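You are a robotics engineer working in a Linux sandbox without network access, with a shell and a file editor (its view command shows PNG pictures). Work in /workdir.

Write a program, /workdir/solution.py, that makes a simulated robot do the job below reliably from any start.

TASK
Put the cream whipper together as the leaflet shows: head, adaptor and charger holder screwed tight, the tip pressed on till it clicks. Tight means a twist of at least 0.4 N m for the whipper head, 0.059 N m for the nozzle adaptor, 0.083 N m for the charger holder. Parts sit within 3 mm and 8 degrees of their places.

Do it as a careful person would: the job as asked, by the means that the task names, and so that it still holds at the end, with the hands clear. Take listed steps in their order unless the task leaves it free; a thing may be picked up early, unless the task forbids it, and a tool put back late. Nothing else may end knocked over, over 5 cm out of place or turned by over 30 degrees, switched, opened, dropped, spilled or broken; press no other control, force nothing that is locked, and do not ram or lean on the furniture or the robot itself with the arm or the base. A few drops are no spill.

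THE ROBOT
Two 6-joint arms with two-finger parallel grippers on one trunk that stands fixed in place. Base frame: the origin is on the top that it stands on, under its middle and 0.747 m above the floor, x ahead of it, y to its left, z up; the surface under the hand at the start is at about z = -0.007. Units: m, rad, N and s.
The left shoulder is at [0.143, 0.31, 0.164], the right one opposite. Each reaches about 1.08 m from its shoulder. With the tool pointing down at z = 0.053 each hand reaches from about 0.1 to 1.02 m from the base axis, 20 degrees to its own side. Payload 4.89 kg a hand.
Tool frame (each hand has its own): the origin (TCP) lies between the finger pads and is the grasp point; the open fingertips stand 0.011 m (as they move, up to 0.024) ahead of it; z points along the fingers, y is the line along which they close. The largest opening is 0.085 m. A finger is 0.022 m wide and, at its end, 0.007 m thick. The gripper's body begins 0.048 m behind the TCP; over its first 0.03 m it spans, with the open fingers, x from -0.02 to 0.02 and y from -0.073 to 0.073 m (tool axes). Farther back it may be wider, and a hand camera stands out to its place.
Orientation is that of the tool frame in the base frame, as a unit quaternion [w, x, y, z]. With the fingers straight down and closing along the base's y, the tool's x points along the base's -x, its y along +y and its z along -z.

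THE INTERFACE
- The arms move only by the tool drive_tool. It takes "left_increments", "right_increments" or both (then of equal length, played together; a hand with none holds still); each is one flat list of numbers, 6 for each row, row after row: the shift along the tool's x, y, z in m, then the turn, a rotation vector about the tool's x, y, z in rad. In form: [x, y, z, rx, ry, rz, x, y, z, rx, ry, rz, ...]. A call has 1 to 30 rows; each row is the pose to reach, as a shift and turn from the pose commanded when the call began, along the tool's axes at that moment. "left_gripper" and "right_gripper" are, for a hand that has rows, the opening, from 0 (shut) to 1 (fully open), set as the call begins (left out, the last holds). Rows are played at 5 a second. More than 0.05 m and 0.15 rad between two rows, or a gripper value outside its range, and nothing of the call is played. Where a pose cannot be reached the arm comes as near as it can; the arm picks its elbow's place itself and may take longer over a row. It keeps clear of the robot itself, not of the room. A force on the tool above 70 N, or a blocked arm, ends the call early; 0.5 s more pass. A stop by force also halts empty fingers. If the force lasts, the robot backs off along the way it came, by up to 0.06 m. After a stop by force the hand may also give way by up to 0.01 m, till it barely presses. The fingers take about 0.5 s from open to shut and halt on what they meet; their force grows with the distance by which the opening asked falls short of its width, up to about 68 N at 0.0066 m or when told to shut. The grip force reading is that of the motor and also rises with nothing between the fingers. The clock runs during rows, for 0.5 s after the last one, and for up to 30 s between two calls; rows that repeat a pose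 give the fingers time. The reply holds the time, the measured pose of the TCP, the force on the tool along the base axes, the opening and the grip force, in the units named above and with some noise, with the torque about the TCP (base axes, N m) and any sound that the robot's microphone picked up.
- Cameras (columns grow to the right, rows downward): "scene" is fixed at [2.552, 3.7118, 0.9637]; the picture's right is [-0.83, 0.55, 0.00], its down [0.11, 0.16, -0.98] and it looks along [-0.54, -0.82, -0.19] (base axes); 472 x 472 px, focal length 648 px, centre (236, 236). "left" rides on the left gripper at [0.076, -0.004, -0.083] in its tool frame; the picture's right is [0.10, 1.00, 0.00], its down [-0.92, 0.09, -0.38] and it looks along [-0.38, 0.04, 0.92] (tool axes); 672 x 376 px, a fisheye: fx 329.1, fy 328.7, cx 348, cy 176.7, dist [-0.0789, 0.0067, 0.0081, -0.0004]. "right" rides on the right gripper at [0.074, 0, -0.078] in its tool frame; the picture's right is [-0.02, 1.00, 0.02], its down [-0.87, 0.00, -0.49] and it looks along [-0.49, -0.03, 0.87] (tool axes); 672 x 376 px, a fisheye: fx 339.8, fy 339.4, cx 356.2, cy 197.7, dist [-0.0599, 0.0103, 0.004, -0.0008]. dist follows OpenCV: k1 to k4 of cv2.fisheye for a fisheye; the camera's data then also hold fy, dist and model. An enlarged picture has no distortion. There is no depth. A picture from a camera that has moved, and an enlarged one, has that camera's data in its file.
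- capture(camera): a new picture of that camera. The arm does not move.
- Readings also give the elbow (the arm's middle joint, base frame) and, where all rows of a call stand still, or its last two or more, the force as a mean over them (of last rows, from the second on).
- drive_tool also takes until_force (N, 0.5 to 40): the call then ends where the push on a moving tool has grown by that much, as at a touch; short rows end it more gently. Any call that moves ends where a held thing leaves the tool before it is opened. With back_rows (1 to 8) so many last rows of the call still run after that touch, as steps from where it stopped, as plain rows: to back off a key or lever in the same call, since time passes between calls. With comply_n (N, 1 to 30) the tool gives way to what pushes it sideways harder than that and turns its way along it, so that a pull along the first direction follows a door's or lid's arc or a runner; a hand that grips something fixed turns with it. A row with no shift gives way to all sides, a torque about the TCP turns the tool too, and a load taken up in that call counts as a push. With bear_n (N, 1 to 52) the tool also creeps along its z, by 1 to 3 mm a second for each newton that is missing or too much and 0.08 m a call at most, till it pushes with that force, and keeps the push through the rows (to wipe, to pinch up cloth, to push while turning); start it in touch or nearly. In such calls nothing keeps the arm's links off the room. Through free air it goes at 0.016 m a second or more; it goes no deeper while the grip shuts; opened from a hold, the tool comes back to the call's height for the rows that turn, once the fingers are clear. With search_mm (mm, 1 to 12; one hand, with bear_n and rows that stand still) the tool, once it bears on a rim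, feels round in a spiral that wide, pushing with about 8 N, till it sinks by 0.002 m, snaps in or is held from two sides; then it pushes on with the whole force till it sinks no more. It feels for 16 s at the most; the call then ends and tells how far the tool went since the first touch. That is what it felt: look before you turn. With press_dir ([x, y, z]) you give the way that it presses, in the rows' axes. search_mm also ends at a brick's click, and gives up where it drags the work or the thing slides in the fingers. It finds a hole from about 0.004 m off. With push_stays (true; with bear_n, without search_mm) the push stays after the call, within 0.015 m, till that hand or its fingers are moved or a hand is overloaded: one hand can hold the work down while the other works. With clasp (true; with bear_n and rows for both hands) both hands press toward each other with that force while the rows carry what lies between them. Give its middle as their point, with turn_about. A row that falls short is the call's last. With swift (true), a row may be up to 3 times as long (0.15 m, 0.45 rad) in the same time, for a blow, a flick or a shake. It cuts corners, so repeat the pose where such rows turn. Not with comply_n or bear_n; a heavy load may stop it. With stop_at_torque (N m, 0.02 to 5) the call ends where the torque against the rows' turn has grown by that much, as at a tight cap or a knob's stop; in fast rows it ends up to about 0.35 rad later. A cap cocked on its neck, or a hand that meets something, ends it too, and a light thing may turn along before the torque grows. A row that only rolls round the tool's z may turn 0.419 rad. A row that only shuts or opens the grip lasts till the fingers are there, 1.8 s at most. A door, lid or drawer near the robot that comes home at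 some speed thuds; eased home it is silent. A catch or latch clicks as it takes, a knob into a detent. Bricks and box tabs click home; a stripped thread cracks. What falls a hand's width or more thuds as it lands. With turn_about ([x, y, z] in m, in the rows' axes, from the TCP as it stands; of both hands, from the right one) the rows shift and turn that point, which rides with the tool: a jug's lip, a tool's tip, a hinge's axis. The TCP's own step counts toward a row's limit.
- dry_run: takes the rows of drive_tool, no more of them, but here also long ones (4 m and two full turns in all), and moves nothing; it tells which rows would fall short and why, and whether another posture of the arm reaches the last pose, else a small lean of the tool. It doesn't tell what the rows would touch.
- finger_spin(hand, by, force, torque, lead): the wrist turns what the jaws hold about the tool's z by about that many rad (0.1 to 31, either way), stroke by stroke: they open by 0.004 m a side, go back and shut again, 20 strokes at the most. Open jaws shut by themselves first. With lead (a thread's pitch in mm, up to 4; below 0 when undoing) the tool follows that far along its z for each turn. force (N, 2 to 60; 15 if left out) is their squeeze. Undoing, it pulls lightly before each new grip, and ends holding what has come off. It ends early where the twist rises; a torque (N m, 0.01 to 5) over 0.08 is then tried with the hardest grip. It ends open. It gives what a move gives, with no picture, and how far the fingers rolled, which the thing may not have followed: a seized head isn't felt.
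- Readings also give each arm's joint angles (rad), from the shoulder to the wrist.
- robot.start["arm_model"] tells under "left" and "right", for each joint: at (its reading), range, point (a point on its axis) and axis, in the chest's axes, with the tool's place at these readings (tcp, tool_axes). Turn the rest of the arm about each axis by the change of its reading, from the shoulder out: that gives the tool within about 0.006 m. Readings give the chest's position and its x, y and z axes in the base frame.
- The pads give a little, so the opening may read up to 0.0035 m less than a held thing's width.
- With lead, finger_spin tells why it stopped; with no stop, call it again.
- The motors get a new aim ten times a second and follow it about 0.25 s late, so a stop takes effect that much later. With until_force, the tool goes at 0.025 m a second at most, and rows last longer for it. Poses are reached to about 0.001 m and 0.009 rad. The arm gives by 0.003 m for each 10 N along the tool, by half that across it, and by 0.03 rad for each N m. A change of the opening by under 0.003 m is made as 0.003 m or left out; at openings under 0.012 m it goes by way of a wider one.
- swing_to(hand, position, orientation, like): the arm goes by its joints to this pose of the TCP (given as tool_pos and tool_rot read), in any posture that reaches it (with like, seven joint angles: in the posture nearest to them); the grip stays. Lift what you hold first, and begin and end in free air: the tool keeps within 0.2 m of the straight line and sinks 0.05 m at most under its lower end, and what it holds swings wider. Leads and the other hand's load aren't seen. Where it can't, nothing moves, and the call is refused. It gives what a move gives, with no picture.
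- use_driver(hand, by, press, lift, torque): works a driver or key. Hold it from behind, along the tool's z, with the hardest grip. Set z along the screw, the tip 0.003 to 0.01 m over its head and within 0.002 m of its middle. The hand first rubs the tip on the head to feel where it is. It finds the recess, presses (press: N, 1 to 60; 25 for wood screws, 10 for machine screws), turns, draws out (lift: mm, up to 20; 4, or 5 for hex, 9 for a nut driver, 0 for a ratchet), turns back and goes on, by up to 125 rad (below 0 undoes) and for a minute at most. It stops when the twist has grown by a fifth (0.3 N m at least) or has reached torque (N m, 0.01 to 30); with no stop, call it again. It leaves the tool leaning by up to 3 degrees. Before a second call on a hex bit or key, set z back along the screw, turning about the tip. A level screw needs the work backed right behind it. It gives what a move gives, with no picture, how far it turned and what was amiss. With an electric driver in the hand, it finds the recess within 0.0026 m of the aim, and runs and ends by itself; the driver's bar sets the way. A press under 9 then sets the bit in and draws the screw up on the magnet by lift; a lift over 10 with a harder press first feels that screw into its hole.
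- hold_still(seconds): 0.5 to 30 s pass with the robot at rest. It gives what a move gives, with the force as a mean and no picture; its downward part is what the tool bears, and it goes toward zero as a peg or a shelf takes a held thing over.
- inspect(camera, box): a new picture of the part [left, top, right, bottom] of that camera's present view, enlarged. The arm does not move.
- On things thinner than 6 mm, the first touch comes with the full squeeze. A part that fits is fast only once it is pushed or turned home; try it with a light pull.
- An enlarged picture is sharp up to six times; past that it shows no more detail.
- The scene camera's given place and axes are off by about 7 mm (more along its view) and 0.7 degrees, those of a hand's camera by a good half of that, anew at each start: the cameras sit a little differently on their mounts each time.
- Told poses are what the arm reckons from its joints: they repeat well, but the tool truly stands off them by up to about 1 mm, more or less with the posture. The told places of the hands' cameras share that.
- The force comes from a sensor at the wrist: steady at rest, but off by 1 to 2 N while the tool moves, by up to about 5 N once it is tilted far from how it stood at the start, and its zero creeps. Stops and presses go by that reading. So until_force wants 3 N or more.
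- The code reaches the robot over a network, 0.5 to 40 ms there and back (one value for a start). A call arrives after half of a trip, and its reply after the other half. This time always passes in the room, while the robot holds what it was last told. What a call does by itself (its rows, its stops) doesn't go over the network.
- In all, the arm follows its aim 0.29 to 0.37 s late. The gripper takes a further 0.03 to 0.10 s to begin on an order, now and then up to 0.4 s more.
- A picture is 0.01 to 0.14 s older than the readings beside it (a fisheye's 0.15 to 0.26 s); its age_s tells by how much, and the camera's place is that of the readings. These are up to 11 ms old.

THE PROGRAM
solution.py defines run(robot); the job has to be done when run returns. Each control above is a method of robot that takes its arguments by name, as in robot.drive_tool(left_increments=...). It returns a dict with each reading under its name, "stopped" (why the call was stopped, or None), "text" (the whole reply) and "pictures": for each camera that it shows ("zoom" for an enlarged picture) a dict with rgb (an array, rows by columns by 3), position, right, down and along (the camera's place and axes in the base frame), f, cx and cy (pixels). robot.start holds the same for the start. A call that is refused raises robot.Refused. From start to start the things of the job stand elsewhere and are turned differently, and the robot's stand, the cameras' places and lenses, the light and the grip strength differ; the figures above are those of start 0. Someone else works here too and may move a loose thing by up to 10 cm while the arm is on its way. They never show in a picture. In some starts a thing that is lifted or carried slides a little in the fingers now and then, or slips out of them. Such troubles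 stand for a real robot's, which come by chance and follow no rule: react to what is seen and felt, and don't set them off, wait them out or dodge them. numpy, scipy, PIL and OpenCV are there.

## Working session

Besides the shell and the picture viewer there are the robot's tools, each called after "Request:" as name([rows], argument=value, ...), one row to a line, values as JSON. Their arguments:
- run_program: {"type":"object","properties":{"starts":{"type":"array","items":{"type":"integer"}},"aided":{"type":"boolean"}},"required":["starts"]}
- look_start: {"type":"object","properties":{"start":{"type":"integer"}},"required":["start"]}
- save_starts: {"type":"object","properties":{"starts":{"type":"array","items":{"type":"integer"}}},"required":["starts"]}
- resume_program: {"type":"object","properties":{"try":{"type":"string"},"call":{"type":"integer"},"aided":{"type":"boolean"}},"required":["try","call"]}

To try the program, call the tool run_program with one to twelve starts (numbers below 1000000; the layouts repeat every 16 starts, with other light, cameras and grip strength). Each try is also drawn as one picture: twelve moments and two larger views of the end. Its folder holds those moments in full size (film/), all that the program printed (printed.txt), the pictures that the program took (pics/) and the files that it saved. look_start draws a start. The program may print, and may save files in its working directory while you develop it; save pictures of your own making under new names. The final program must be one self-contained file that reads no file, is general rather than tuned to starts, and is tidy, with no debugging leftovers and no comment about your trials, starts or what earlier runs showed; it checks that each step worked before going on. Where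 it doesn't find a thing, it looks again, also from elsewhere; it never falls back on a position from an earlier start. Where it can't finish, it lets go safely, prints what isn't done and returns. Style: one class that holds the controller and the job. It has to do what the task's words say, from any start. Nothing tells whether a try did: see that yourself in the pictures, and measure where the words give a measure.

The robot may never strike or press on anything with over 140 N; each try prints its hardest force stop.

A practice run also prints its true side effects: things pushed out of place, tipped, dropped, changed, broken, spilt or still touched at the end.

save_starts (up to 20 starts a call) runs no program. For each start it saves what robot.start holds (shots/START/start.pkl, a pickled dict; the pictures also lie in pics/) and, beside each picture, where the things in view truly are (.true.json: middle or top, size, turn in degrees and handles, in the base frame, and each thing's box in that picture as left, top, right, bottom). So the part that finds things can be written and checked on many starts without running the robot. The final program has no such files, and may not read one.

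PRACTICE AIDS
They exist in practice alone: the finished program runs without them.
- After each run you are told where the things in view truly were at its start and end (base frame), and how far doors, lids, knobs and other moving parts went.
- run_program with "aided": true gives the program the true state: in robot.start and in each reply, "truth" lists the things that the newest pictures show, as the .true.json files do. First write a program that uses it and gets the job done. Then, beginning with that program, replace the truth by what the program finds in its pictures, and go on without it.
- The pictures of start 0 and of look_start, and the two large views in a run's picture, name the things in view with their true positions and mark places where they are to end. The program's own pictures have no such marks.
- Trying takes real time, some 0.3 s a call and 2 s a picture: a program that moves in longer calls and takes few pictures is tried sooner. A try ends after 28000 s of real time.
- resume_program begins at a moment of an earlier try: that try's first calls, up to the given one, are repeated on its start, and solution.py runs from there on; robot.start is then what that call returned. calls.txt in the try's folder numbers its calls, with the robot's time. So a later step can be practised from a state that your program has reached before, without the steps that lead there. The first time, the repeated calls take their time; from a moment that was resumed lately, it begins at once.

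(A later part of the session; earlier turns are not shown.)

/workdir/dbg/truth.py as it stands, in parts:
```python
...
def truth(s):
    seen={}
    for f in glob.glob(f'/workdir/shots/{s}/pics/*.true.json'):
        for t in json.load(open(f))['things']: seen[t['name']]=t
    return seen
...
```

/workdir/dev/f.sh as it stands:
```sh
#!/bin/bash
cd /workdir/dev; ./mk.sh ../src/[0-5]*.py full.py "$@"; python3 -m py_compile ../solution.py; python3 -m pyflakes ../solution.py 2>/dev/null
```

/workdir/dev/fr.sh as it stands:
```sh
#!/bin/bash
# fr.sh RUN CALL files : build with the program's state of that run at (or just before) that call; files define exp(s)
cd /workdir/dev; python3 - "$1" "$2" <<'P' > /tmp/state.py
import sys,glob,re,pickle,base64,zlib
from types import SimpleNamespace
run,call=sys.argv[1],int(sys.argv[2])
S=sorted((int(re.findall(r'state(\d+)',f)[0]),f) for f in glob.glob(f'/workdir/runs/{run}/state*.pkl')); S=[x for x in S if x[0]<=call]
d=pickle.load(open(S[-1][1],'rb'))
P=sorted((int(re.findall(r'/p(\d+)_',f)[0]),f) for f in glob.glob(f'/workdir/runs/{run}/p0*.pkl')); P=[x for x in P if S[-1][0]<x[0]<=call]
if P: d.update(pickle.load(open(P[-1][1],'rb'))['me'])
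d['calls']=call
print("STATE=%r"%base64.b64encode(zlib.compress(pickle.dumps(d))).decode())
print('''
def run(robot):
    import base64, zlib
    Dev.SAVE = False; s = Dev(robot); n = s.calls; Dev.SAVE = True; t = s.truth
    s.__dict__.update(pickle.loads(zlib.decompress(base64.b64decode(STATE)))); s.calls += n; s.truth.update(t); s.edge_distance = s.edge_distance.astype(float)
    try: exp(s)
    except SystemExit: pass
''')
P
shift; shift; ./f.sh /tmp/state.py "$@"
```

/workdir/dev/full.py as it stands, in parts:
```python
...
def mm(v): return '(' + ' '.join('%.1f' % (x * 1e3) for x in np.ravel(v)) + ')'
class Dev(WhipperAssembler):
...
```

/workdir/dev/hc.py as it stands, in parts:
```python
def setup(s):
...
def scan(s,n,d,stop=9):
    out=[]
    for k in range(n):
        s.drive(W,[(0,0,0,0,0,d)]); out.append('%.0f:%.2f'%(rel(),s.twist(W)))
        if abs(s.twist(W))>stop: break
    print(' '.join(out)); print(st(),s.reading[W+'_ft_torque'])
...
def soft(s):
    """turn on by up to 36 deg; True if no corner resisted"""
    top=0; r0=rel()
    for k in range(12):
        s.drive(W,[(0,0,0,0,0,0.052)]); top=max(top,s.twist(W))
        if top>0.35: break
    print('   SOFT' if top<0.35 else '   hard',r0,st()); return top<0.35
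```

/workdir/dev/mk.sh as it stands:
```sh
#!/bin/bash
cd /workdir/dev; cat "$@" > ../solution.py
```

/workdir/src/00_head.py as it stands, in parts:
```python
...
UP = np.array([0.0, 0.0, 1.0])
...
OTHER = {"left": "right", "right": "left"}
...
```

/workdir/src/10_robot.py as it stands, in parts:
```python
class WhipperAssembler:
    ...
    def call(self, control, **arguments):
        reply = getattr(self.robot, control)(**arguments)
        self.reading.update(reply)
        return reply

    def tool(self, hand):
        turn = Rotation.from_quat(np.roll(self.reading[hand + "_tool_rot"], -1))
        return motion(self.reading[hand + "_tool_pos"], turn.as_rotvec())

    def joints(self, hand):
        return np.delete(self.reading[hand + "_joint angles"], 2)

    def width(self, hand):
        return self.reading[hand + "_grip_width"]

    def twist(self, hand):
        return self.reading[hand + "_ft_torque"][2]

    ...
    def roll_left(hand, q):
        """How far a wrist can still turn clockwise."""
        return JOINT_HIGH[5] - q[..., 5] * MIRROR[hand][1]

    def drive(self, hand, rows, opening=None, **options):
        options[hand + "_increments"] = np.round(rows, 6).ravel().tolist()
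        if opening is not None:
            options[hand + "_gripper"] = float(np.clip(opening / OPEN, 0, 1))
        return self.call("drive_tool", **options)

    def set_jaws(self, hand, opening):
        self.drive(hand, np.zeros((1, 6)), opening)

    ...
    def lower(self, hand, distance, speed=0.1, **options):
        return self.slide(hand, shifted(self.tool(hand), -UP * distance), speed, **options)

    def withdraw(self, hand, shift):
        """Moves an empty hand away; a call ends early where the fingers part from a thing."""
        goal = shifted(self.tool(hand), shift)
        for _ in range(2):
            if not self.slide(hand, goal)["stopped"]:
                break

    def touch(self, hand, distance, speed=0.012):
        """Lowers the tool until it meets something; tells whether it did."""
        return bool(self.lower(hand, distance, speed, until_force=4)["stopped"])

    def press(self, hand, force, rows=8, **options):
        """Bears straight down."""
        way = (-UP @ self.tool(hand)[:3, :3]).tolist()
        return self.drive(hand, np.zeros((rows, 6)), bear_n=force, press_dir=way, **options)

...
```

```bash
cd /workdir && cat > dev/h14.py <<'E'
def run(robot):
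    Dev.SAVE=False; s=Dev(robot); s.log=lambda *a: None
    W='left' if s.tool('left')[2,2]<-0.9 else 'right'; Hh=OTHER[W]
    s.call('capture',camera=Hh)
    def rel(): return (s.truth['holder']['yaw']-s.truth['head']['yaw'])%360
    def st():
        t,h,b=(s.truth[n] for n in('holder','head','bottle'))
        return 'q%.0f: %.2f rel %.0f z %s head %.0f bot %.0f w%.1f'%(np.degrees(s.joints(W)[5]),s.twist(W),rel(),t['foot_top_z'],(h['yaw']-b['yaw'])%360,b['yaw'],s.width(W)*1e3)+(' '+' '.join(l for l in s.reading['text'].split('\n') if 'heard' in l or 'stopped' in l))
    print(W,st(),mm(s.tool(W)[:3,3]),s.truth['holder']['centre'])
    rng=np.random.default_rng(1)
    for k in range(40):
        s.set_jaws(W,0.038); r0=rel()
        if s.roll_left(W,s.joints(W))<1.6:
            for _ in range(2): s.drive(W,[(0,0,0,0,0,-0.4*k) for k in range(1,6)])
        s.set_jaws(W,0); a=rng.uniform(0.5,1.2)
        s.drive(W,[(0,0,0,0,0,a*k/3) for k in range(1,4)]); print(r0,'%.2f'%a,st(),s.reading[W+'_finger_force'])
        if (r0-rel()+20)%360-20>25 and k>3 and s.truth['holder']['foot_top_z'][0]<z0-0.0015: break
        if k==0: z0=s.truth['holder']['foot_top_z'][0]
E
dev/f.sh h14.py; sed -n '326,340p' runs/029_start18/calls.txt; tail -22 runs/029_start18/printed.txt | cut -c1-250
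```

```text
326 490.2 s drive_tool
327 493.6 s drive_tool
328 494.7 s drive_tool
329 495.5 s drive_tool
330 496.5 s drive_tool
331 497.5 s hold_still
332 497.5 s inspect
333 523.9 s finger_spin
334 524.9 s hold_still
335 524.9 s inspect
336 526.1 s drive_tool
  #27 drive_tool {'left_gripper': 0.5729411764705882} [] L [0.1697, -0.0643, 0.2288] F [0.8, -0.1, -0.6] M [0.03, 0.14, 0.01] w 0.0493 0.0 q6 -0.675
see holder q 0.32 [214.6819 315.9812   6.    ] [-0.34    0.2375  0.    ]
  #32 drive_tool {'left_gripper': 0.4317647058823529} [] L [0.2755, 0.3182, 0.0722] F [0.5, 0.1, -0.2] M [-0.01, 0.09, -0.01] w 0.0371 0.0 q6 -0.068
  #33 drive_tool {'until_force': 6} [] L [0.2762, 0.3182, 0.0219] F [0.9, 0.0, 0.2] M [0.0, 0.11, -0.01] w 0.0371 0.0 q6 -0.058
  #34 drive_tool {'left_gripper': 0.0} [] L [0.2763, 0.3182, 0.022] F [1.3, -0.1, 0.2] M [0.01, 0.14, -0.03] w 0.0248 56.7 q6 -0.058
held holder q 0.44 [ 0.0553 -0.3944  0.4031  0.2334  1.0551  0.    ]
held holder q 0.31 [-0.1356 -0.0126 -0.7001  0.2066 -0.1757 -0.    ]
align 7 [-0.1249 -0.4187  0.6975]
   TRUE holder [0.169, -0.065, 0.231] yaw 120.0 tilt 1 [0.195, 0.267]
  #55 drive_tool {'until_force': 4} ["stopped in row 26 (left hand): the force on the tool changed by as much as was asked; the commanded pose now lies on the row's line, as far along as the tool got"] L [0.1611, -0.0508, 0.1986] F [0.2, 0.3, 1.7] M 
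foot [-0.0036 -0.0146  0.0325] [ 0.0004 -0.0001 -0.0025]
   TRUE holder [0.169, -0.065, 0.174] yaw 121.0 tilt 1 [0.138, 0.209]
  #58 drive_tool {'left_gripper': 0.4317647058823529} [] L [0.1603, -0.051, 0.1987] F [0.0, 0.5, 0.5] M [0.02, 0.28, 0.03] w 0.0364 0.1 q6 0.03
   TRUE holder [0.169, -0.065, 0.173] yaw 121.0 tilt 0 [0.138, 0.209]
clear 0.011971769973461707
align 0 [ 0.0697  0.1284 -0.2993]
  #65 drive_tool {'left_gripper': 0.0} [] L [0.1694, -0.0644, 0.2085] F [0.3, -0.4, 0.8] M [0.05, 0.08, 0.03] w 0.0248 57.0 q6 0.031
   TRUE holder [0.17, -0.065, 0.173] yaw 121.0 tilt 0 [0.138, 0.209]
  #68 finger_spin {'hand': 'left', 'by': 15, 'force': 15, 'torque': 0.16, 'lead': 2.0} ['fingers rolled: 4.835', 'strokes: 4', 'stopped: the twist at the wrist rose to the torque asked for'] L [0.1691, -0.0648, 0.2072] F [0.8, 0.1, -0.2] M [0.01, 0.1
   TRUE holder [0.169, -0.065, 0.172] yaw 165.0 tilt 0 [0.136, 0.208]
   TRUE head [0.185, -0.054, 0.124] yaw -105.0 tilt 0 [0.104, 0.144]
calls 71
```

Request:
resume_program(try="029_start18", call=335, aided=true)

```text
start 18: the program ran to its end; ended at 630 s after 90 calls; force stops 0; side effects: whipper bottle is still touched; whipper holder is still touched; picture: runs/055_start18/film.png
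truly, at the start (base frame, m): whipper bottle middle [0.174, -0.05, 0.055], turned 169.0 degrees; head gasket middle [0.218, 0.086, -0.001], turned 171.0 degrees; valve piston middle [0.472, 0.073, 0.005], turned -18.0 degrees; gas charger middle [0.291, 0.095, 0.024], turned -32.0 degrees; whipper head middle [0.392, 0.113, 0.014], turned -67.0 degrees; charger holder middle [0.251, 0.317, 0.006], turned 2.0 degrees; piping tip middle [0.243, -0.054, 0.002], turned 50.0 degrees; leaflet middle [0.616, 0.045, 0.135], turned -85.0 degrees; grey drying board middle [0.341, -0.067, 0.001], turned -56.0 degrees
truly, at the end (base frame, m): whipper bottle middle [0.174, -0.053, 0.056], turned 154.0 degrees; whipper head middle [0.185, -0.059, 0.125], turned -121.0 degrees; nozzle adaptor middle [0.183, -0.039, 0.15], turned -49.0 degrees; charger holder middle [0.167, -0.065, 0.17], turned 69.0 degrees; piping tip middle [0.243, -0.054, 0.002], turned 50.0 degrees; grey drying board middle [0.341, -0.067, 0.001], turned -56.0 degrees; leaflet middle [0.616, 0.045, 0.135], turned -85.0 degrees
left q-85: 0.02 rel 270 z [0.136, 0.208] head 88 bot 167 w37.1  (169.1 -64.9 207.1) [0.169, -0.065, 0.172]
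270.0 0.86 q95: 0.18 rel 262 z [0.136, 0.208] head 86 bot 154 w24.5  56.6
262.0 1.17 q28: 0.50 rel 234 z [0.136, 0.208] head 86 bot 153 w24.8  56.5
238.0 0.60 q-6: 0.41 rel 235 z [0.136, 0.208] head 86 bot 153 w24.8  56.9
238.0 1.16 q-73: 0.28 rel 233 z [0.136, 0.208] head 86 bot 154 w24.5  56.9
237.0 0.72 q-114: 0.55 rel 233 z [0.136, 0.208] head 86 bot 153 w24.5  56.6
237.0 0.80 q70: 0.31 rel 234 z [0.136, 0.208] head 86 bot 153 w24.5  56.8
237.0 1.08 q8: 0.48 rel 234 z [0.136, 0.208] head 86 bot 153 w24.1  56.5
237.0 0.79 q-37: 0.40 rel 234 z [0.136, 0.208] head 86 bot 153 w24.8  56.7
238.0 0.88 q-87: 0.62 rel 232 z [0.136, 0.208] head 85 bot 153 w24.5  56.8
237.0 0.52 q111: 0.42 rel 233 z [0.136, 0.208] head 86 bot 153 w24.8  57.2
238.0 1.03 q52: 0.39 rel 235 z [0.136, 0.208] head 85 bot 153 w24.8  57.4
238.0 0.88 q3: 0.61 rel 232 z [0.136, 0.208] head 85 bot 153 w24.5  56.5
237.0 0.73 q-39: 0.37 rel 234 z [0.136, 0.208] head 85 bot 153 w24.8  56.7
237.0 1.05 q-100: 0.38 rel 233 z [0.136, 0.208] head 85 bot 153 w24.8  56.5
237.0 0.71 q89: 0.62 rel 232 z [0.136, 0.208] head 85 bot 153 w24.5  56.7
237.0 0.82 q41: 0.35 rel 234 z [0.136, 0.208] head 85 bot 153 w24.5  56.3
237.0 0.59 q8: 0.39 rel 233 z [0.136, 0.208] head 85 bot 153 w24.5  56.6
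234.0 0.78 q-38: 0.01 rel 189 z [0.136, 0.208] head 85 bot 154 w24.1  56.5
189.0 0.64 q-75: 0.02 rel 151 z [0.136, 0.208] head 85 bot 154 w24.1  56.6
151.0 0.68 q-114: 0.09 rel 112 z [0.136, 0.207] head 85 bot 154 w24.1  56.9
113.0 1.03 q56: 0.04 rel 56 z [0.135, 0.207] head 85 bot 154 w24.8  56.8
56.0 0.70 q17: 0.02 rel 16 z [0.135, 0.207] head 85 bot 154 w24.8  56.6
16.0 0.84 q-31: 0.03 rel 327 z [0.135, 0.207] head 85 bot 154 w24.8  57.0
327.0 1.19 q-99: -0.04 rel 259 z [0.135, 0.206] head 85 bot 154 w24.8  56.6
258.0 1.17 q63: 0.03 rel 190 z [0.134, 0.206] head 85 bot 154 w24.5  56.5
```

```bash
cd /workdir && cat > dev/hw.py <<'E'
def run(robot):
    Dev.SAVE=False; s=Dev(robot); s.log=lambda *a: None
    W='left' if s.tool('left')[2,2]<-0.9 else 'right'; Hh=OTHER[W]
    s.call('capture',camera=Hh)
    def rel(): return (s.truth['holder']['yaw']-s.truth['head']['yaw'])%360
    def st():
        t,h,b=(s.truth[n] for n in('holder','head','bottle'))
        return 'q%.0f: %.2f rel %.0f z %s head %.0f bot %.0f w%.1f'%(np.degrees(s.joints(W)[5]),s.twist(W),rel(),t['foot_top_z'],(h['yaw']-b['yaw'])%360,b['yaw'],s.width(W)*1e3)+(' '+' '.join(l for l in s.reading['text'].split('\n') if 'heard' in l or 'stopped' in l))
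    print(st()); out=[]; free=0
    s.set_jaws(W,0.038)
    for k in range(N):
        r0=rel()
        if s.roll_left(W,s.joints(W))<1.6:
            for _ in range(2): s.drive(W,[(0,0,0,0,0,-0.4*k) for k in range(1,6)])
        s.set_jaws(W,0); r1,t=stroke(s,W,rel,k); out.append('%.0f>%.0f:%.2f'%(r0,r1,t))
        free=free+1 if t<0.15 else 0
        if free>3: break
    print(k+1,' '.join(out)); print(st())
E
cat > dev/h15.py <<'E'
N=70
def stroke(s,W,rel,k):
    s.drive(W,[(0,0,0,0,0,0.15),(0,0,0,0,0,0.3)]); r=rel(),s.twist(W)
    s.set_jaws(W,0.038); s.drive(W,[(0,0,0,0,0,-0.3)]); return r
E
dev/f.sh hw.py h15.py
```

```text
(no output)
```

Request:
resume_program(try="029_start18", call=335, aided=true)

```text
start 18: the program ran to its end; ended at 800 s after 286 calls; force stops 0; side effects: whipper bottle is still touched; picture: runs/056_start18/film.png
truly, at the start (base frame, m): whipper bottle middle [0.174, -0.05, 0.055], turned 169.0 degrees; head gasket middle [0.218, 0.086, -0.001], turned 171.0 degrees; valve piston middle [0.472, 0.073, 0.005], turned -18.0 degrees; gas charger middle [0.291, 0.095, 0.024], turned -32.0 degrees; whipper head middle [0.392, 0.113, 0.014], turned -67.0 degrees; charger holder middle [0.251, 0.317, 0.006], turned 2.0 degrees; piping tip middle [0.243, -0.054, 0.002], turned 50.0 degrees; leaflet middle [0.616, 0.045, 0.135], turned -85.0 degrees; grey drying board middle [0.341, -0.067, 0.001], turned -56.0 degrees
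truly, at the end (base frame, m): whipper bottle middle [0.175, -0.054, 0.055], turned 154.0 degrees; whipper head middle [0.185, -0.062, 0.124], turned -123.0 degrees; nozzle adaptor middle [0.184, -0.042, 0.15], turned -51.0 degrees; charger holder middle [0.167, -0.069, 0.172], turned 116.0 degrees; piping tip middle [0.243, -0.054, 0.002], turned 50.0 degrees; grey drying board middle [0.341, -0.067, 0.001], turned -56.0 degrees; leaflet middle [0.616, 0.045, 0.135], turned -85.0 degrees
q-85: 0.02 rel 270 z [0.136, 0.208] head 88 bot 167 w37.1 
70 270>263:0.40 268>262:0.43 268>262:0.45 269>263:0.45 269>262:0.47 268>257:0.37 256>254:0.25 253>245:0.02 245>233:0.48 238>233:0.43 238>233:0.42 238>233:0.46 239>233:0.46 239>234:0.43 239>234:0.46 239>234:0.42 239>234:0.40 239>234:0.47 238>234:0.48 238>234:0.41 238>234:0.51 238>234:0.37 238>234:0.51 238>234:0.52 239>234:0.46 239>234:0.45 239>235:0.46 239>235:0.45 239>235:0.43 239>234:0.43 239>234:0.42 239>235:0.47 239>235:0.48 238>234:0.38 238>235:0.37 238>235:0.45 238>234:0.44 238>234:0.49 238>234:0.44 238>235:0.44 238>235:0.52 238>234:0.36 239>234:0.41 239>234:0.31 239>234:0.37 239>234:0.45 239>235:0.40 239>235:0.40 239>235:0.48 239>235:0.36 239>235:0.46 239>235:0.44 239>235:0.45 239>235:0.49 239>235:0.31 239>235:0.47 239>235:0.47 238>235:0.47 238>235:0.48 238>235:0.42 238>235:0.50 238>235:0.47 238>235:0.47 238>235:0.39 238>235:0.39 238>235:0.47 238>235:0.28 238>235:0.32 239>235:0.41 239>235:0.26
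q144: -0.01 rel 239 z [0.136, 0.208] head 83 bot 154 w38.1
```

```bash
cd /workdir && cat > dev/h13.py <<'E'
def exp(s):
    setup(s); print(st(),s.width(W))
    s.call('hold_still',seconds=1.03); print(st(),s.width(W))
    s.set_jaws(W,0.038); print('released',st())
    s.set_jaws(W,0); print('regrip',st()); soft(s)
E
dev/fr.sh 041_start1 555 hc.py h13.py
```

```text
(no output)
```

Request:
resume_program(try="052_start1", call=631, aided=true)

```text
start 1: the program ran to its end; ended at 1154 s after 8 calls; force stops 0; side effects: whipper bottle is still touched; whipper holder is still touched; picture: runs/057_start1/film.png
truly, at the start (base frame, m): whipper bottle middle [0.195, 0.161, 0.063], turned 116.0 degrees; head gasket middle [0.233, 0.067, 0.002], turned -128.0 degrees; valve piston middle [0.311, 0.137, 0.009], turned -35.0 degrees; gas charger middle [0.202, 0.001, 0.03], turned 1.0 degrees; whipper head middle [0.356, 0.236, 0.019], turned 43.0 degrees; nozzle adaptor middle [0.471, 0.062, 0.008], turned 171.0 degrees; charger holder middle [0.459, 0.143, 0.011], turned -126.0 degrees; piping tip middle [0.246, -0.069, 0.006], turned 174.0 degrees; leaflet middle [0.646, 0.035, 0.126], turned -94.0 degrees; grey drying board middle [0.357, -0.152, 0.005], turned -72.0 degrees
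truly, at the end (base frame, m): whipper bottle middle [0.453, -0.11, 0.063], turned 151.0 degrees; whipper head middle [0.463, -0.118, 0.137], turned -132.0 degrees; nozzle adaptor middle [0.465, -0.097, 0.164], turned -113.0 degrees; charger holder middle [0.443, -0.122, 0.188], turned 162.0 degrees; piping tip middle [0.246, -0.069, 0.006], turned 174.0 degrees; grey drying board middle [0.357, -0.152, 0.005], turned -72.0 degrees; leaflet middle [0.646, 0.035, 0.126], turned -94.0 degrees
q-10: 0.87 rel 291 z [0.15, 0.226] head 78 bot 150 F[-1. -1.  0.]  0.0262
q-10: 0.82 rel 291 z [0.15, 0.226] head 78 bot 150 F[-1.  0.  0.]  0.0262
released q-12: -0.01 rel 297 z [0.15, 0.226] head 77 bot 152 F[-1.  0.  0.] 
regrip q-12: 0.11 rel 298 z [0.15, 0.226] head 77 bot 152 F[-2. -0.  1.] 
   hard 298.0 q-17: 0.55 rel 294 z [0.15, 0.226] head 77 bot 151 F[-1. -0.  0.]
```

```bash
cd /workdir && cat > dev/h13.py <<'E'
def exp(s):
    setup(s); print(st(),s.width(W))
    scan(s,3,-0.07)
    s.set_jaws(W,0.038); print('released',st())
    s.set_jaws(W,0); print('regrip',st()); soft(s)
E
dev/fr.sh 041_start1 555 hc.py h13.py
```

```text
(no output)
```

Request:
resume_program(try="052_start1", call=631, aided=true)

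```text
start 1: the program ran to its end; ended at 1156 s after 11 calls; force stops 0; side effects: whipper bottle is still touched; whipper holder is still touched; picture: runs/058_start1/film.png
truly, at the start (base frame, m): whipper bottle middle [0.195, 0.161, 0.063], turned 116.0 degrees; head gasket middle [0.233, 0.067, 0.002], turned -128.0 degrees; valve piston middle [0.311, 0.137, 0.009], turned -35.0 degrees; gas charger middle [0.202, 0.001, 0.03], turned 1.0 degrees; whipper head middle [0.356, 0.236, 0.019], turned 43.0 degrees; nozzle adaptor middle [0.471, 0.062, 0.008], turned 171.0 degrees; charger holder middle [0.459, 0.143, 0.011], turned -126.0 degrees; piping tip middle [0.246, -0.069, 0.006], turned 174.0 degrees; leaflet middle [0.646, 0.035, 0.126], turned -94.0 degrees; grey drying board middle [0.357, -0.152, 0.005], turned -72.0 degrees
truly, at the end (base frame, m): whipper bottle middle [0.453, -0.11, 0.063], turned 151.0 degrees; whipper head middle [0.463, -0.118, 0.137], turned -131.0 degrees; nozzle adaptor middle [0.465, -0.097, 0.164], turned -113.0 degrees; charger holder middle [0.442, -0.122, 0.188], turned 162.0 degrees; piping tip middle [0.246, -0.069, 0.006], turned 174.0 degrees; grey drying board middle [0.357, -0.152, 0.005], turned -72.0 degrees; leaflet middle [0.646, 0.035, 0.126], turned -94.0 degrees
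q-10: 0.87 rel 291 z [0.15, 0.226] head 78 bot 150 F[-1. -1.  0.]  0.0262
293:0.38 297:0.06 301:-0.01
q0: -0.01 rel 301 z [0.15, 0.227] head 77 bot 152 F[-1.  0.  1.]  [0.0, -0.15, -0.01]
released q0: -0.01 rel 301 z [0.15, 0.227] head 77 bot 152 F[-1.  0.  0.] 
regrip q0: -0.02 rel 301 z [0.15, 0.226] head 77 bot 152 F[-1. -0.  1.] 
   hard 301.0 q-8: 0.51 rel 293 z [0.15, 0.226] head 78 bot 151 F[-0. -1.  0.]
```

```bash
cd /workdir && cat > dev/hw.py <<'E'
def run(robot):
    global W,Hh,rel,st,back
    Dev.SAVE=False; s=Dev(robot); s.log=lambda *a: None
    W='left' if s.tool('left')[2,2]<-0.9 else 'right'; Hh=OTHER[W]
    s.call('capture',camera=Hh)
    def rel(): return (s.truth['holder']['yaw']-s.truth['head']['yaw'])%360
    def st():
        t,h,b=(s.truth[n] for n in('holder','head','bottle'))
        return 'q%.0f: %.2f rel %.0f z %s head %.0f bot %.0f w%.1f F%s'%(np.degrees(s.joints(W)[5]),s.twist(W),rel(),t['foot_top_z'],(h['yaw']-b['yaw'])%360,b['yaw'],s.width(W)*1e3,np.round(s.reading[W+'_force']))+(' '+' '.join(l[:90] for l in s.reading['text'].split('\n') if 'heard' in l or 'stopped' in l))
    def back():
        r=5.7-s.roll_left(W,s.joints(W))
        while r>0.05:
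            a=min(r,2.9); n=int(np.ceil(a/0.41)); s.drive(W,[(0,0,0,0,0,-a*k/n) for k in range(1,n+1)]); r-=a
    print(st()); exp(s); print(st())
def roll(s,a,n,**k): s.drive(W,[(0,0,0,0,0,a*i/n) for i in range(1,n+1)],**k)
E
cat > dev/h15.py <<'E'
def exp(s):
    s.set_jaws(W,0); roll(s,0.86,3); print(st()); s.set_jaws(W,0.038); back()
    s.lower(W,-0.035); s.set_jaws(W,0); s.touch(W,0.02); s.press(W,50,push_stays=True); print(st())
    for k in range(4): roll(s,0.4,6,bear_n=50,push_stays=True); print(st())
    s.withdraw(W,UP*0.02); s.set_jaws(W,0.038); s.lower(W,s.tool(W)[2,3]-0.207); s.set_jaws(W,0); print(st())
    roll(s,0.7,3); print(st())
E
dev/f.sh hw.py h15.py
```

```text
(no output)
```

Request:
resume_program(try="029_start18", call=335, aided=true)

```text
start 18: the program ran to its end; ended at 552 s after 21 calls; force stops 0; side effects: whipper bottle is still touched; whipper holder is still touched; picture: runs/059_start18/film.png
truly, at the start (base frame, m): whipper bottle middle [0.174, -0.05, 0.055], turned 169.0 degrees; head gasket middle [0.218, 0.086, -0.001], turned 171.0 degrees; valve piston middle [0.472, 0.073, 0.005], turned -18.0 degrees; gas charger middle [0.291, 0.095, 0.024], turned -32.0 degrees; whipper head middle [0.392, 0.113, 0.014], turned -67.0 degrees; charger holder middle [0.251, 0.317, 0.006], turned 2.0 degrees; piping tip middle [0.243, -0.054, 0.002], turned 50.0 degrees; leaflet middle [0.616, 0.045, 0.135], turned -85.0 degrees; grey drying board middle [0.341, -0.067, 0.001], turned -56.0 degrees
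truly, at the end (base frame, m): whipper bottle middle [0.175, -0.051, 0.055], turned 153.0 degrees; whipper head middle [0.185, -0.057, 0.124], turned -121.0 degrees; nozzle adaptor middle [0.183, -0.037, 0.149], turned -49.0 degrees; charger holder middle [0.167, -0.064, 0.172], turned 142.0 degrees; piping tip middle [0.243, -0.054, 0.002], turned 50.0 degrees; grey drying board middle [0.341, -0.067, 0.001], turned -56.0 degrees; leaflet middle [0.616, 0.045, 0.135], turned -85.0 degrees
q-85: 0.02 rel 270 z [0.136, 0.208] head 88 bot 167 w37.1 F[ 1. -0. -0.] 
q-134: 0.60 rel 263 z [0.136, 0.208] head 86 bot 164 w24.5 F[ 1. -1. -1.] 
q156: 0.03 rel 270 z [0.136, 0.207] head 86 bot 165 w0.0 F[-2.  5. 49.] 
q134: 0.37 rel 267 z [0.136, 0.207] head 86 bot 164 w0.0 F[-4.  4. 51.] 
q111: 0.35 rel 267 z [0.136, 0.207] head 86 bot 164 w0.0 F[-7.  2. 49.] 
q88: 0.35 rel 267 z [0.136, 0.207] head 86 bot 164 w0.0 F[-8.  1. 51.] 
q65: 0.32 rel 267 z [0.136, 0.207] head 86 bot 164 w0.0 F[-9. -2. 48.] 
q64: 0.03 rel 270 z [0.136, 0.208] head 86 bot 164 w24.5 F[ 0. -2.  1.] 
q25: 0.46 rel 263 z [0.136, 0.207] head 86 bot 153 w24.8 F[-1. -2.  0.] 
q25: 0.46 rel 263 z [0.136, 0.207] head 86 bot 153 w24.8 F[-1. -2.  0.]
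```

```bash
cd /workdir && cat > dev/h15.py <<'E'
def exp(s):
    rng=np.random.default_rng(2)
    def plain(): s.set_jaws(W,0.038)
    def slow():
        for w in (0.018,0.021,0.024,0.038): s.set_jaws(W,w)
    def little(): s.set_jaws(W,0.0275)
    def wide(): s.set_jaws(W,0.085)
    def rolling(): roll(s,0.8,2,opening=0.030)
    def helper():
        s.set_jaws(Hh,0.07); r=rel(); s.set_jaws(Hh,0); print('     helper',r,rel()); s.set_jaws(W,0.038)
    def fspin(): r=s.call('finger_spin',hand=W,by=3,force=60,torque=1.2); print('     fs',r['fingers rolled'],r['strokes'],st())
    s.set_jaws(W,0.038); free=0
    for k in range(36):
        f=[plain,slow,little,wide,rolling,helper,fspin][k%7] if k>1 else plain
        if s.roll_left(W,s.joints(W))<2.2: s.set_jaws(W,0.038); back()
        s.set_jaws(W,0); a=rng.uniform(0.7,1.23); roll(s,a,3); t=s.twist(W); line=st(); f(); print(f.__name__,line,'->',rel(),'t',s.reading['time_s'])
        free=free+1 if t<0.15 else 0
        if free>2: break
E
dev/f.sh hw.py h15.py; grep -n "" runs/055_start18/calls.txt | sed -n '390,402p'; sed -n '580,600p' runs/044_start1/calls.txt; cat runs/044_start1/printed.txt | cut -c1-200
```

```text
390:390 588.0 s drive_tool
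391:391 589.2 s drive_tool
392:392 590.2 s drive_tool
393:393 591.2 s drive_tool
394:394 592.4 s drive_tool
395:395 593.4 s drive_tool
396:396 594.8 s drive_tool
397:397 596.0 s drive_tool
398:398 597.0 s drive_tool
399:399 598.0 s drive_tool
400:400 599.2 s drive_tool
401:401 600.7 s drive_tool
402:402 601.7 s drive_tool
q17: 0.21 rel 326 z [0.15, 0.227] head 80 bot 152 F[-2.  0.  1.] 
  spin 164 at 0.41 -> 35 | q-146: 1.34 rel 291 z [0.15, 0.226] head 79 bot 150 F[-1.  2.  0.] 
  spin 160 at 0.20 -> 161 | q1: -0.01 rel 135 z [0.149, 0.226] head 79 bot 152 F[-5.  3.  0.] 
  spin 160 at 0.10 -> 161 | q-159: -0.02 rel 334 z [0.148, 0.225] head 79 bot 152 F[-2.  4.  0.] 
  spin 164 at 0.41 -> 164 | q-3: -0.02 rel 170 z [0.147, 0.224] head 79 bot 152 F[-4.  2.  0.] 
  spin 80 at 0.05 -> 81 | q-83: 0.01 rel 89 z [0.146, 0.223] head 79 bot 152 F[-2.  3.  0.] 
```

Request:
resume_program(try="029_start18", call=335, aided=true)

```text
start 18: the program ran to its end; ended at 799 s after 167 calls; force stops 0; side effects: whipper bottle is still touched; picture: runs/060_start18/film.png
truly, at the start (base frame, m): whipper bottle middle [0.174, -0.05, 0.055], turned 169.0 degrees; head gasket middle [0.218, 0.086, -0.001], turned 171.0 degrees; valve piston middle [0.472, 0.073, 0.005], turned -18.0 degrees; gas charger middle [0.291, 0.095, 0.024], turned -32.0 degrees; whipper head middle [0.392, 0.113, 0.014], turned -67.0 degrees; charger holder middle [0.251, 0.317, 0.006], turned 2.0 degrees; piping tip middle [0.243, -0.054, 0.002], turned 50.0 degrees; leaflet middle [0.616, 0.045, 0.135], turned -85.0 degrees; grey drying board middle [0.341, -0.067, 0.001], turned -56.0 degrees
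truly, at the end (base frame, m): whipper bottle middle [0.176, -0.058, 0.055], turned 117.0 degrees; whipper head middle [0.18, -0.069, 0.124], turned -161.0 degrees; nozzle adaptor middle [0.191, -0.052, 0.149], turned -89.0 degrees; charger holder middle [0.162, -0.063, 0.171], turned 76.0 degrees; piping tip middle [0.243, -0.054, 0.002], turned 50.0 degrees; grey drying board middle [0.341, -0.067, 0.001], turned -56.0 degrees; leaflet middle [0.616, 0.045, 0.135], turned -85.0 degrees
7] head 84 bot 149 w24.8 F[-1.  0.  0.]  -> 237.0 t 639.7
slow q44: 0.36 rel 233 z [0.136, 0.207] head 84 bot 149 w24.8 F[-0. -1.  0.]  -> 238.0 t 646.7
little q-25: 0.34 rel 234 z [0.136, 0.207] head 84 bot 149 w24.1 F[-0. -1.  0.]  -> 238.0 t 650.8
wide q-86: 0.38 rel 234 z [0.136, 0.207] head 84 bot 149 w24.5 F[-0.  1.  1.]  -> 237.0 t 654.4
rolling q104: 0.37 rel 233 z [0.136, 0.207] head 84 bot 149 w24.8 F[0. 0. 1.]  -> 237.0 t 662.2
     helper 237.0 238.0
helper q12: 0.31 rel 234 z [0.136, 0.207] head 84 bot 149 w24.8 F[0. 0. 1.]  -> 239.0 t 668.0
     fs 3.002 3 q-86: 0.01 rel 238 z [0.136, 0.207] head 84 bot 145 w36.4 F[ 0. -0.  0.] 
fspin q-38: 0.64 rel 232 z [0.136, 0.208] head 84 bot 144 w24.5 F[-3. -2.  1.]  -> 238.0 t 687.4
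plain q100: 0.40 rel 233 z [0.136, 0.207] head 83 bot 145 w24.8 F[-0.  0.  0.]  -> 237.0 t 695.8
slow q33: 0.29 rel 234 z [0.136, 0.207] head 83 bot 145 w24.5 F[0. 0. 0.]  -> 239.0 t 702.6
little q-30: 0.41 rel 233 z [0.136, 0.207] head 83 bot 145 w24.1 F[1. 0. 2.]  -> 238.0 t 706.3
wide q-80: 0.38 rel 233 z [0.136, 0.207] head 83 bot 145 w24.8 F[-1.  1.  0.]  -> 237.0 t 709.8
rolling q88: 0.33 rel 234 z [0.136, 0.207] head 83 bot 145 w24.1 F[-0. -0.  0.]  -> 237.0 t 717.9
     helper 237.0 238.0
helper q-12: 0.61 rel 232 z [0.136, 0.207] head 83 bot 145 w24.8 F[ 1. -1.  0.]  -> 239.0 t 723.7
     fs 3.002 2 q-122: 0.01 rel 238 z [0.136, 0.207] head 83 bot 138 w36.4 F[-0. -0.  0.] 
fspin q-73: 0.53 rel 233 z [0.136, 0.207] head 83 bot 137 w24.5 F[-2.  0.  0.]  -> 238.0 t 743.5
plain q113: 0.35 rel 233 z [0.136, 0.207] head 83 bot 137 w24.5 F[-1.  0.  1.]  -> 237.0 t 751.7
slow q70: 0.55 rel 231 z [0.136, 0.207] head 83 bot 137 w24.8 F[-0. -0. -0.]  -> 238.0 t 758.7
little q23: 0.33 rel 233 z [0.136, 0.207] head 83 bot 137 w24.5 F[-1. -1. -0.]  -> 238.0 t 762.3
wide q-43: 0.55 rel 232 z [0.136, 0.207] head 83 bot 136 w24.5 F[-1.  0.  1.]  -> 237.0 t 765.8
rolling q-104: 0.44 rel 233 z [0.136, 0.207] head 83 bot 136 w24.1 F[-1.  1.  0.]  -> 237.0 t 769.2
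     helper 237.0 238.0
helper q91: 0.55 rel 232 z [0.136, 0.207] head 83 bot 123 w24.5 F[-1.  0.  0.]  -> 239.0 t 780.0
     fs 3.002 2 q-141: 0.00 rel 239 z [0.136, 0.207] head 82 bot 117 w36.4 F[ 0. -0.  0.] 
fspin q31: 0.41 rel 233 z [0.136, 0.207] head 83 bot 116 w24.1 F[ 0. -1.  0.]  -> 239.0 t 790.7
plain q104: 0.42 rel 232 z [0.136, 0.207] head 83 bot 116 w24.8 F[-0. -0.  0.]  -> 237.0 t 798.8
q103: 0.01 rel 237 z [0.136, 0.207] head 82 bot 117 w38.5 F[ 0. -0.  0.]
```

```bash
cd /workdir && cat > dev/h15.py <<'E'
def exp(s):
    time.sleep(0.437)
    s.set_jaws(W,0.045); print('released',st(),s.reading['time_s']); s.set_jaws(W,0); roll(s,0.16,3)
E
dev/f.sh hw.py h15.py
```

```text
(no output)
```

Request:
resume_program(try="052_start1", call=631, aided=true)

```text
start 1: the program ran to its end; ended at 1153 s after 6 calls; force stops 0; side effects: whipper bottle is still touched; whipper holder is still touched; picture: runs/061_start1/film.png
truly, at the start (base frame, m): whipper bottle middle [0.195, 0.161, 0.063], turned 116.0 degrees; head gasket middle [0.233, 0.067, 0.002], turned -128.0 degrees; valve piston middle [0.311, 0.137, 0.009], turned -35.0 degrees; gas charger middle [0.202, 0.001, 0.03], turned 1.0 degrees; whipper head middle [0.356, 0.236, 0.019], turned 43.0 degrees; nozzle adaptor middle [0.471, 0.062, 0.008], turned 171.0 degrees; charger holder middle [0.459, 0.143, 0.011], turned -126.0 degrees; piping tip middle [0.246, -0.069, 0.006], turned 174.0 degrees; leaflet middle [0.646, 0.035, 0.126], turned -94.0 degrees; grey drying board middle [0.357, -0.152, 0.005], turned -72.0 degrees
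truly, at the end (base frame, m): whipper bottle middle [0.454, -0.11, 0.063], turned 150.0 degrees; whipper head middle [0.463, -0.118, 0.137], turned -132.0 degrees; nozzle adaptor middle [0.465, -0.097, 0.164], turned -114.0 degrees; charger holder middle [0.443, -0.122, 0.188], turned 160.0 degrees; piping tip middle [0.246, -0.069, 0.006], turned 174.0 degrees; grey drying board middle [0.357, -0.152, 0.005], turned -72.0 degrees; leaflet middle [0.646, 0.035, 0.126], turned -94.0 degrees
q-10: 0.87 rel 291 z [0.15, 0.226] head 78 bot 150 w26.2 F[-1. -1.  0.] 
released q-12: -0.01 rel 297 z [0.15, 0.226] head 77 bot 152 w45.2 F[-1.  1. -0.]  1150.6
q-20: 0.72 rel 292 z [0.15, 0.226] head 78 bot 150 w25.8 F[-2. -1.  0.]
```

```bash
cd /workdir && sed -i 's/0.437/0.0/' dev/h15.py; dev/f.sh hw.py h15.py
```

```text
(no output)
```

Request:
resume_program(try="052_start1", call=631, aided=true)

```text
start 1: the program ran to its end; ended at 1152 s after 6 calls; force stops 0; side effects: whipper bottle is still touched; whipper holder is still touched; picture: runs/062_start1/film.png
truly, at the start (base frame, m): whipper bottle middle [0.195, 0.161, 0.063], turned 116.0 degrees; head gasket middle [0.233, 0.067, 0.002], turned -128.0 degrees; valve piston middle [0.311, 0.137, 0.009], turned -35.0 degrees; gas charger middle [0.202, 0.001, 0.03], turned 1.0 degrees; whipper head middle [0.356, 0.236, 0.019], turned 43.0 degrees; nozzle adaptor middle [0.471, 0.062, 0.008], turned 171.0 degrees; charger holder middle [0.459, 0.143, 0.011], turned -126.0 degrees; piping tip middle [0.246, -0.069, 0.006], turned 174.0 degrees; leaflet middle [0.646, 0.035, 0.126], turned -94.0 degrees; grey drying board middle [0.357, -0.152, 0.005], turned -72.0 degrees
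truly, at the end (base frame, m): whipper bottle middle [0.453, -0.11, 0.063], turned 152.0 degrees; whipper head middle [0.463, -0.118, 0.137], turned -131.0 degrees; nozzle adaptor middle [0.464, -0.097, 0.164], turned -112.0 degrees; charger holder middle [0.443, -0.122, 0.188], turned 155.0 degrees; piping tip middle [0.246, -0.069, 0.006], turned 174.0 degrees; grey drying board middle [0.357, -0.152, 0.005], turned -72.0 degrees; leaflet middle [0.646, 0.035, 0.126], turned -94.0 degrees
q-10: 0.87 rel 291 z [0.15, 0.226] head 78 bot 150 w26.2 F[-1. -1.  0.] 
released q-12: -0.01 rel 294 z [0.15, 0.226] head 77 bot 152 w45.2 F[-1.  0.  0.]  1150.2
q-21: -0.02 rel 286 z [0.15, 0.226] head 77 bot 152 w26.2 F[-2. -0.  1.]
```

```bash
cd /workdir && head -30 runs/044_start1/calls.txt; wc -l runs/04[3-9]_start1/calls.txt runs/05[0-2]_start1/calls.txt; tail -22 runs/044_start1/calls.txt; cat dev/h3.py
```

```text
1 0.8 s drive_tool
2 1.6 s drive_tool
3 3.5 s drive_tool
4 6.3 s drive_tool
5 7.1 s drive_tool
6 7.1 s inspect
7 7.2 s inspect
8 11.5 s drive_tool
9 12.5 s hold_still
10 12.6 s capture
11 15.6 s drive_tool
12 16.6 s hold_still
13 16.6 s capture
14 19.7 s drive_tool
15 20.7 s hold_still
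16 20.7 s capture
17 23.8 s drive_tool
18 24.8 s hold_still
19 24.8 s capture
20 27.8 s drive_tool
21 28.8 s hold_still
22 28.9 s capture
23 29.7 s drive_tool
24 29.7 s inspect
25 29.7 s inspect
26 34.1 s drive_tool
27 35.1 s hold_still
28 35.1 s capture
29 38.2 s drive_tool
30 39.2 s hold_still
   601 runs/043_start1/calls.txt
   579 runs/044_start1/calls.txt
   735 runs/045_start1/calls.txt
   765 runs/046_start1/calls.txt
   758 runs/047_start1/calls.txt
   646 runs/048_start1/calls.txt
   599 runs/049_start1/calls.txt
   576 runs/050_start1/calls.txt
   623 runs/051_start1/calls.txt
   647 runs/052_start1/calls.txt
  6529 total
558 1072.0 s drive_tool
559 1073.2 s drive_tool
560 1074.3 s drive_tool
561 1075.5 s drive_tool
562 1076.8 s drive_tool
563 1076.8 s capture
564 1076.8 s capture
565 1076.8 s inspect
566 1078.8 s drive_tool
567 1079.8 s drive_tool
568 1082.0 s drive_tool
569 1084.0 s drive_tool
570 1085.4 s drive_tool
571 1088.8 s drive_tool
572 1095.0 s drive_tool
573 1096.0 s drive_tool
574 1098.2 s drive_tool
575 1100.2 s drive_tool
576 1101.0 s drive_tool
577 1102.0 s drive_tool
578 1104.0 s drive_tool
579 1110.2 s drive_tool
def exp(s):
    setup(s); print(st())
    spin(s,2.8,0.41)
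    rewind(); spin(s,2.8,0.2); spin(s,2.8,0.1)
    rewind(0.006); spin(s,2.8,0.41); spin(s,1.4,0.05)
```

```bash
cd /workdir
cat > dev/h15.py <<'E'
def exp(s):
    out=[]; free=0; s.set_jaws(W,0.031); back()
    for k in range(150):
        if s.roll_left(W,s.joints(W))<0.8: back()
        s.drive(W,[(0,0,0,0,0,a) for a in (0,0,0.28)],0); t=s.twist(W); r=rel()
        s.drive(W,[(0,0,0,0,0,a) for a in (0,-0.28+0.06*(t<0.55))],0.031); out.append('%.0f:%.2f>%.0f'%(r,t,rel()))
        free=free+1 if t<0.15 else 0
        if free>3: break
    print(k+1,' '.join(out),s.reading['time_s'])
E
dev/f.sh hw.py h15.py
```

```text
(no output)
```

Request:
resume_program(try="029_start18", call=335, aided=true)

```text
start 18: the program ran to its end; ended at 730 s after 158 calls; force stops 0; side effects: whipper bottle is still touched; picture: runs/063_start18/film.png
truly, at the start (base frame, m): whipper bottle middle [0.174, -0.05, 0.055], turned 169.0 degrees; head gasket middle [0.218, 0.086, -0.001], turned 171.0 degrees; valve piston middle [0.472, 0.073, 0.005], turned -18.0 degrees; gas charger middle [0.291, 0.095, 0.024], turned -32.0 degrees; whipper head middle [0.392, 0.113, 0.014], turned -67.0 degrees; charger holder middle [0.251, 0.317, 0.006], turned 2.0 degrees; piping tip middle [0.243, -0.054, 0.002], turned 50.0 degrees; leaflet middle [0.616, 0.045, 0.135], turned -85.0 degrees; grey drying board middle [0.341, -0.067, 0.001], turned -56.0 degrees
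truly, at the end (base frame, m): whipper bottle middle [0.175, -0.055, 0.056], turned 154.0 degrees; whipper head middle [0.184, -0.059, 0.125], turned -123.0 degrees; nozzle adaptor middle [0.183, -0.038, 0.15], turned -51.0 degrees; charger holder middle [0.166, -0.064, 0.172], turned 48.0 degrees; piping tip middle [0.243, -0.054, 0.002], turned 50.0 degrees; grey drying board middle [0.341, -0.067, 0.001], turned -56.0 degrees; leaflet middle [0.616, 0.045, 0.135], turned -85.0 degrees
q-85: 0.02 rel 270 z [0.136, 0.208] head 88 bot 167 w37.1 F[ 1. -0. -0.] 
76 264:0.49>267 263:0.52>268 263:0.49>268 265:0.41>268 263:0.48>267 262:0.57>267 262:0.55>267 263:0.60>267 263:0.60>268 262:0.62>268 263:0.56>267 263:0.61>267 263:0.59>267 262:0.57>262 259:0.46>259 256:0.38>255 253:0.03>251 237:0.22>238 235:0.32>237 236:0.25>239 235:0.24>238 234:0.39>238 234:0.38>238 233:0.60>238 233:0.57>238 233:0.58>237 233:0.58>237 233:0.57>237 232:0.53>237 233:0.55>237 232:0.54>237 232:0.53>237 233:0.43>237 234:0.31>237 235:0.21>238 235:0.30>237 234:0.38>238 234:0.57>238 234:0.45>238 233:0.55>238 233:0.61>238 233:0.60>238 233:0.62>238 233:0.57>237 233:0.58>237 233:0.54>237 233:0.56>237 233:0.57>237 233:0.56>237 233:0.56>237 233:0.46>237 233:0.48>238 233:0.38>238 234:0.31>238 235:0.31>239 235:0.26>238 235:0.46>238 235:0.56>238 235:0.56>238 235:0.37>238 234:0.56>238 234:0.57>238 234:0.33>238 234:0.48>238 234:0.49>239 235:0.42>238 235:0.32>238 236:0.21>238 236:0.31>238 235:0.40>238 234:0.40>238 232:0.62>234 219:0.03>219 202:0.08>203 188:0.03>188 171:0.03>171 730.3
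q1: 0.01 rel 171 z [0.136, 0.209] head 83 bot 154 w31.5 F[ 0. -0.  0.]
```

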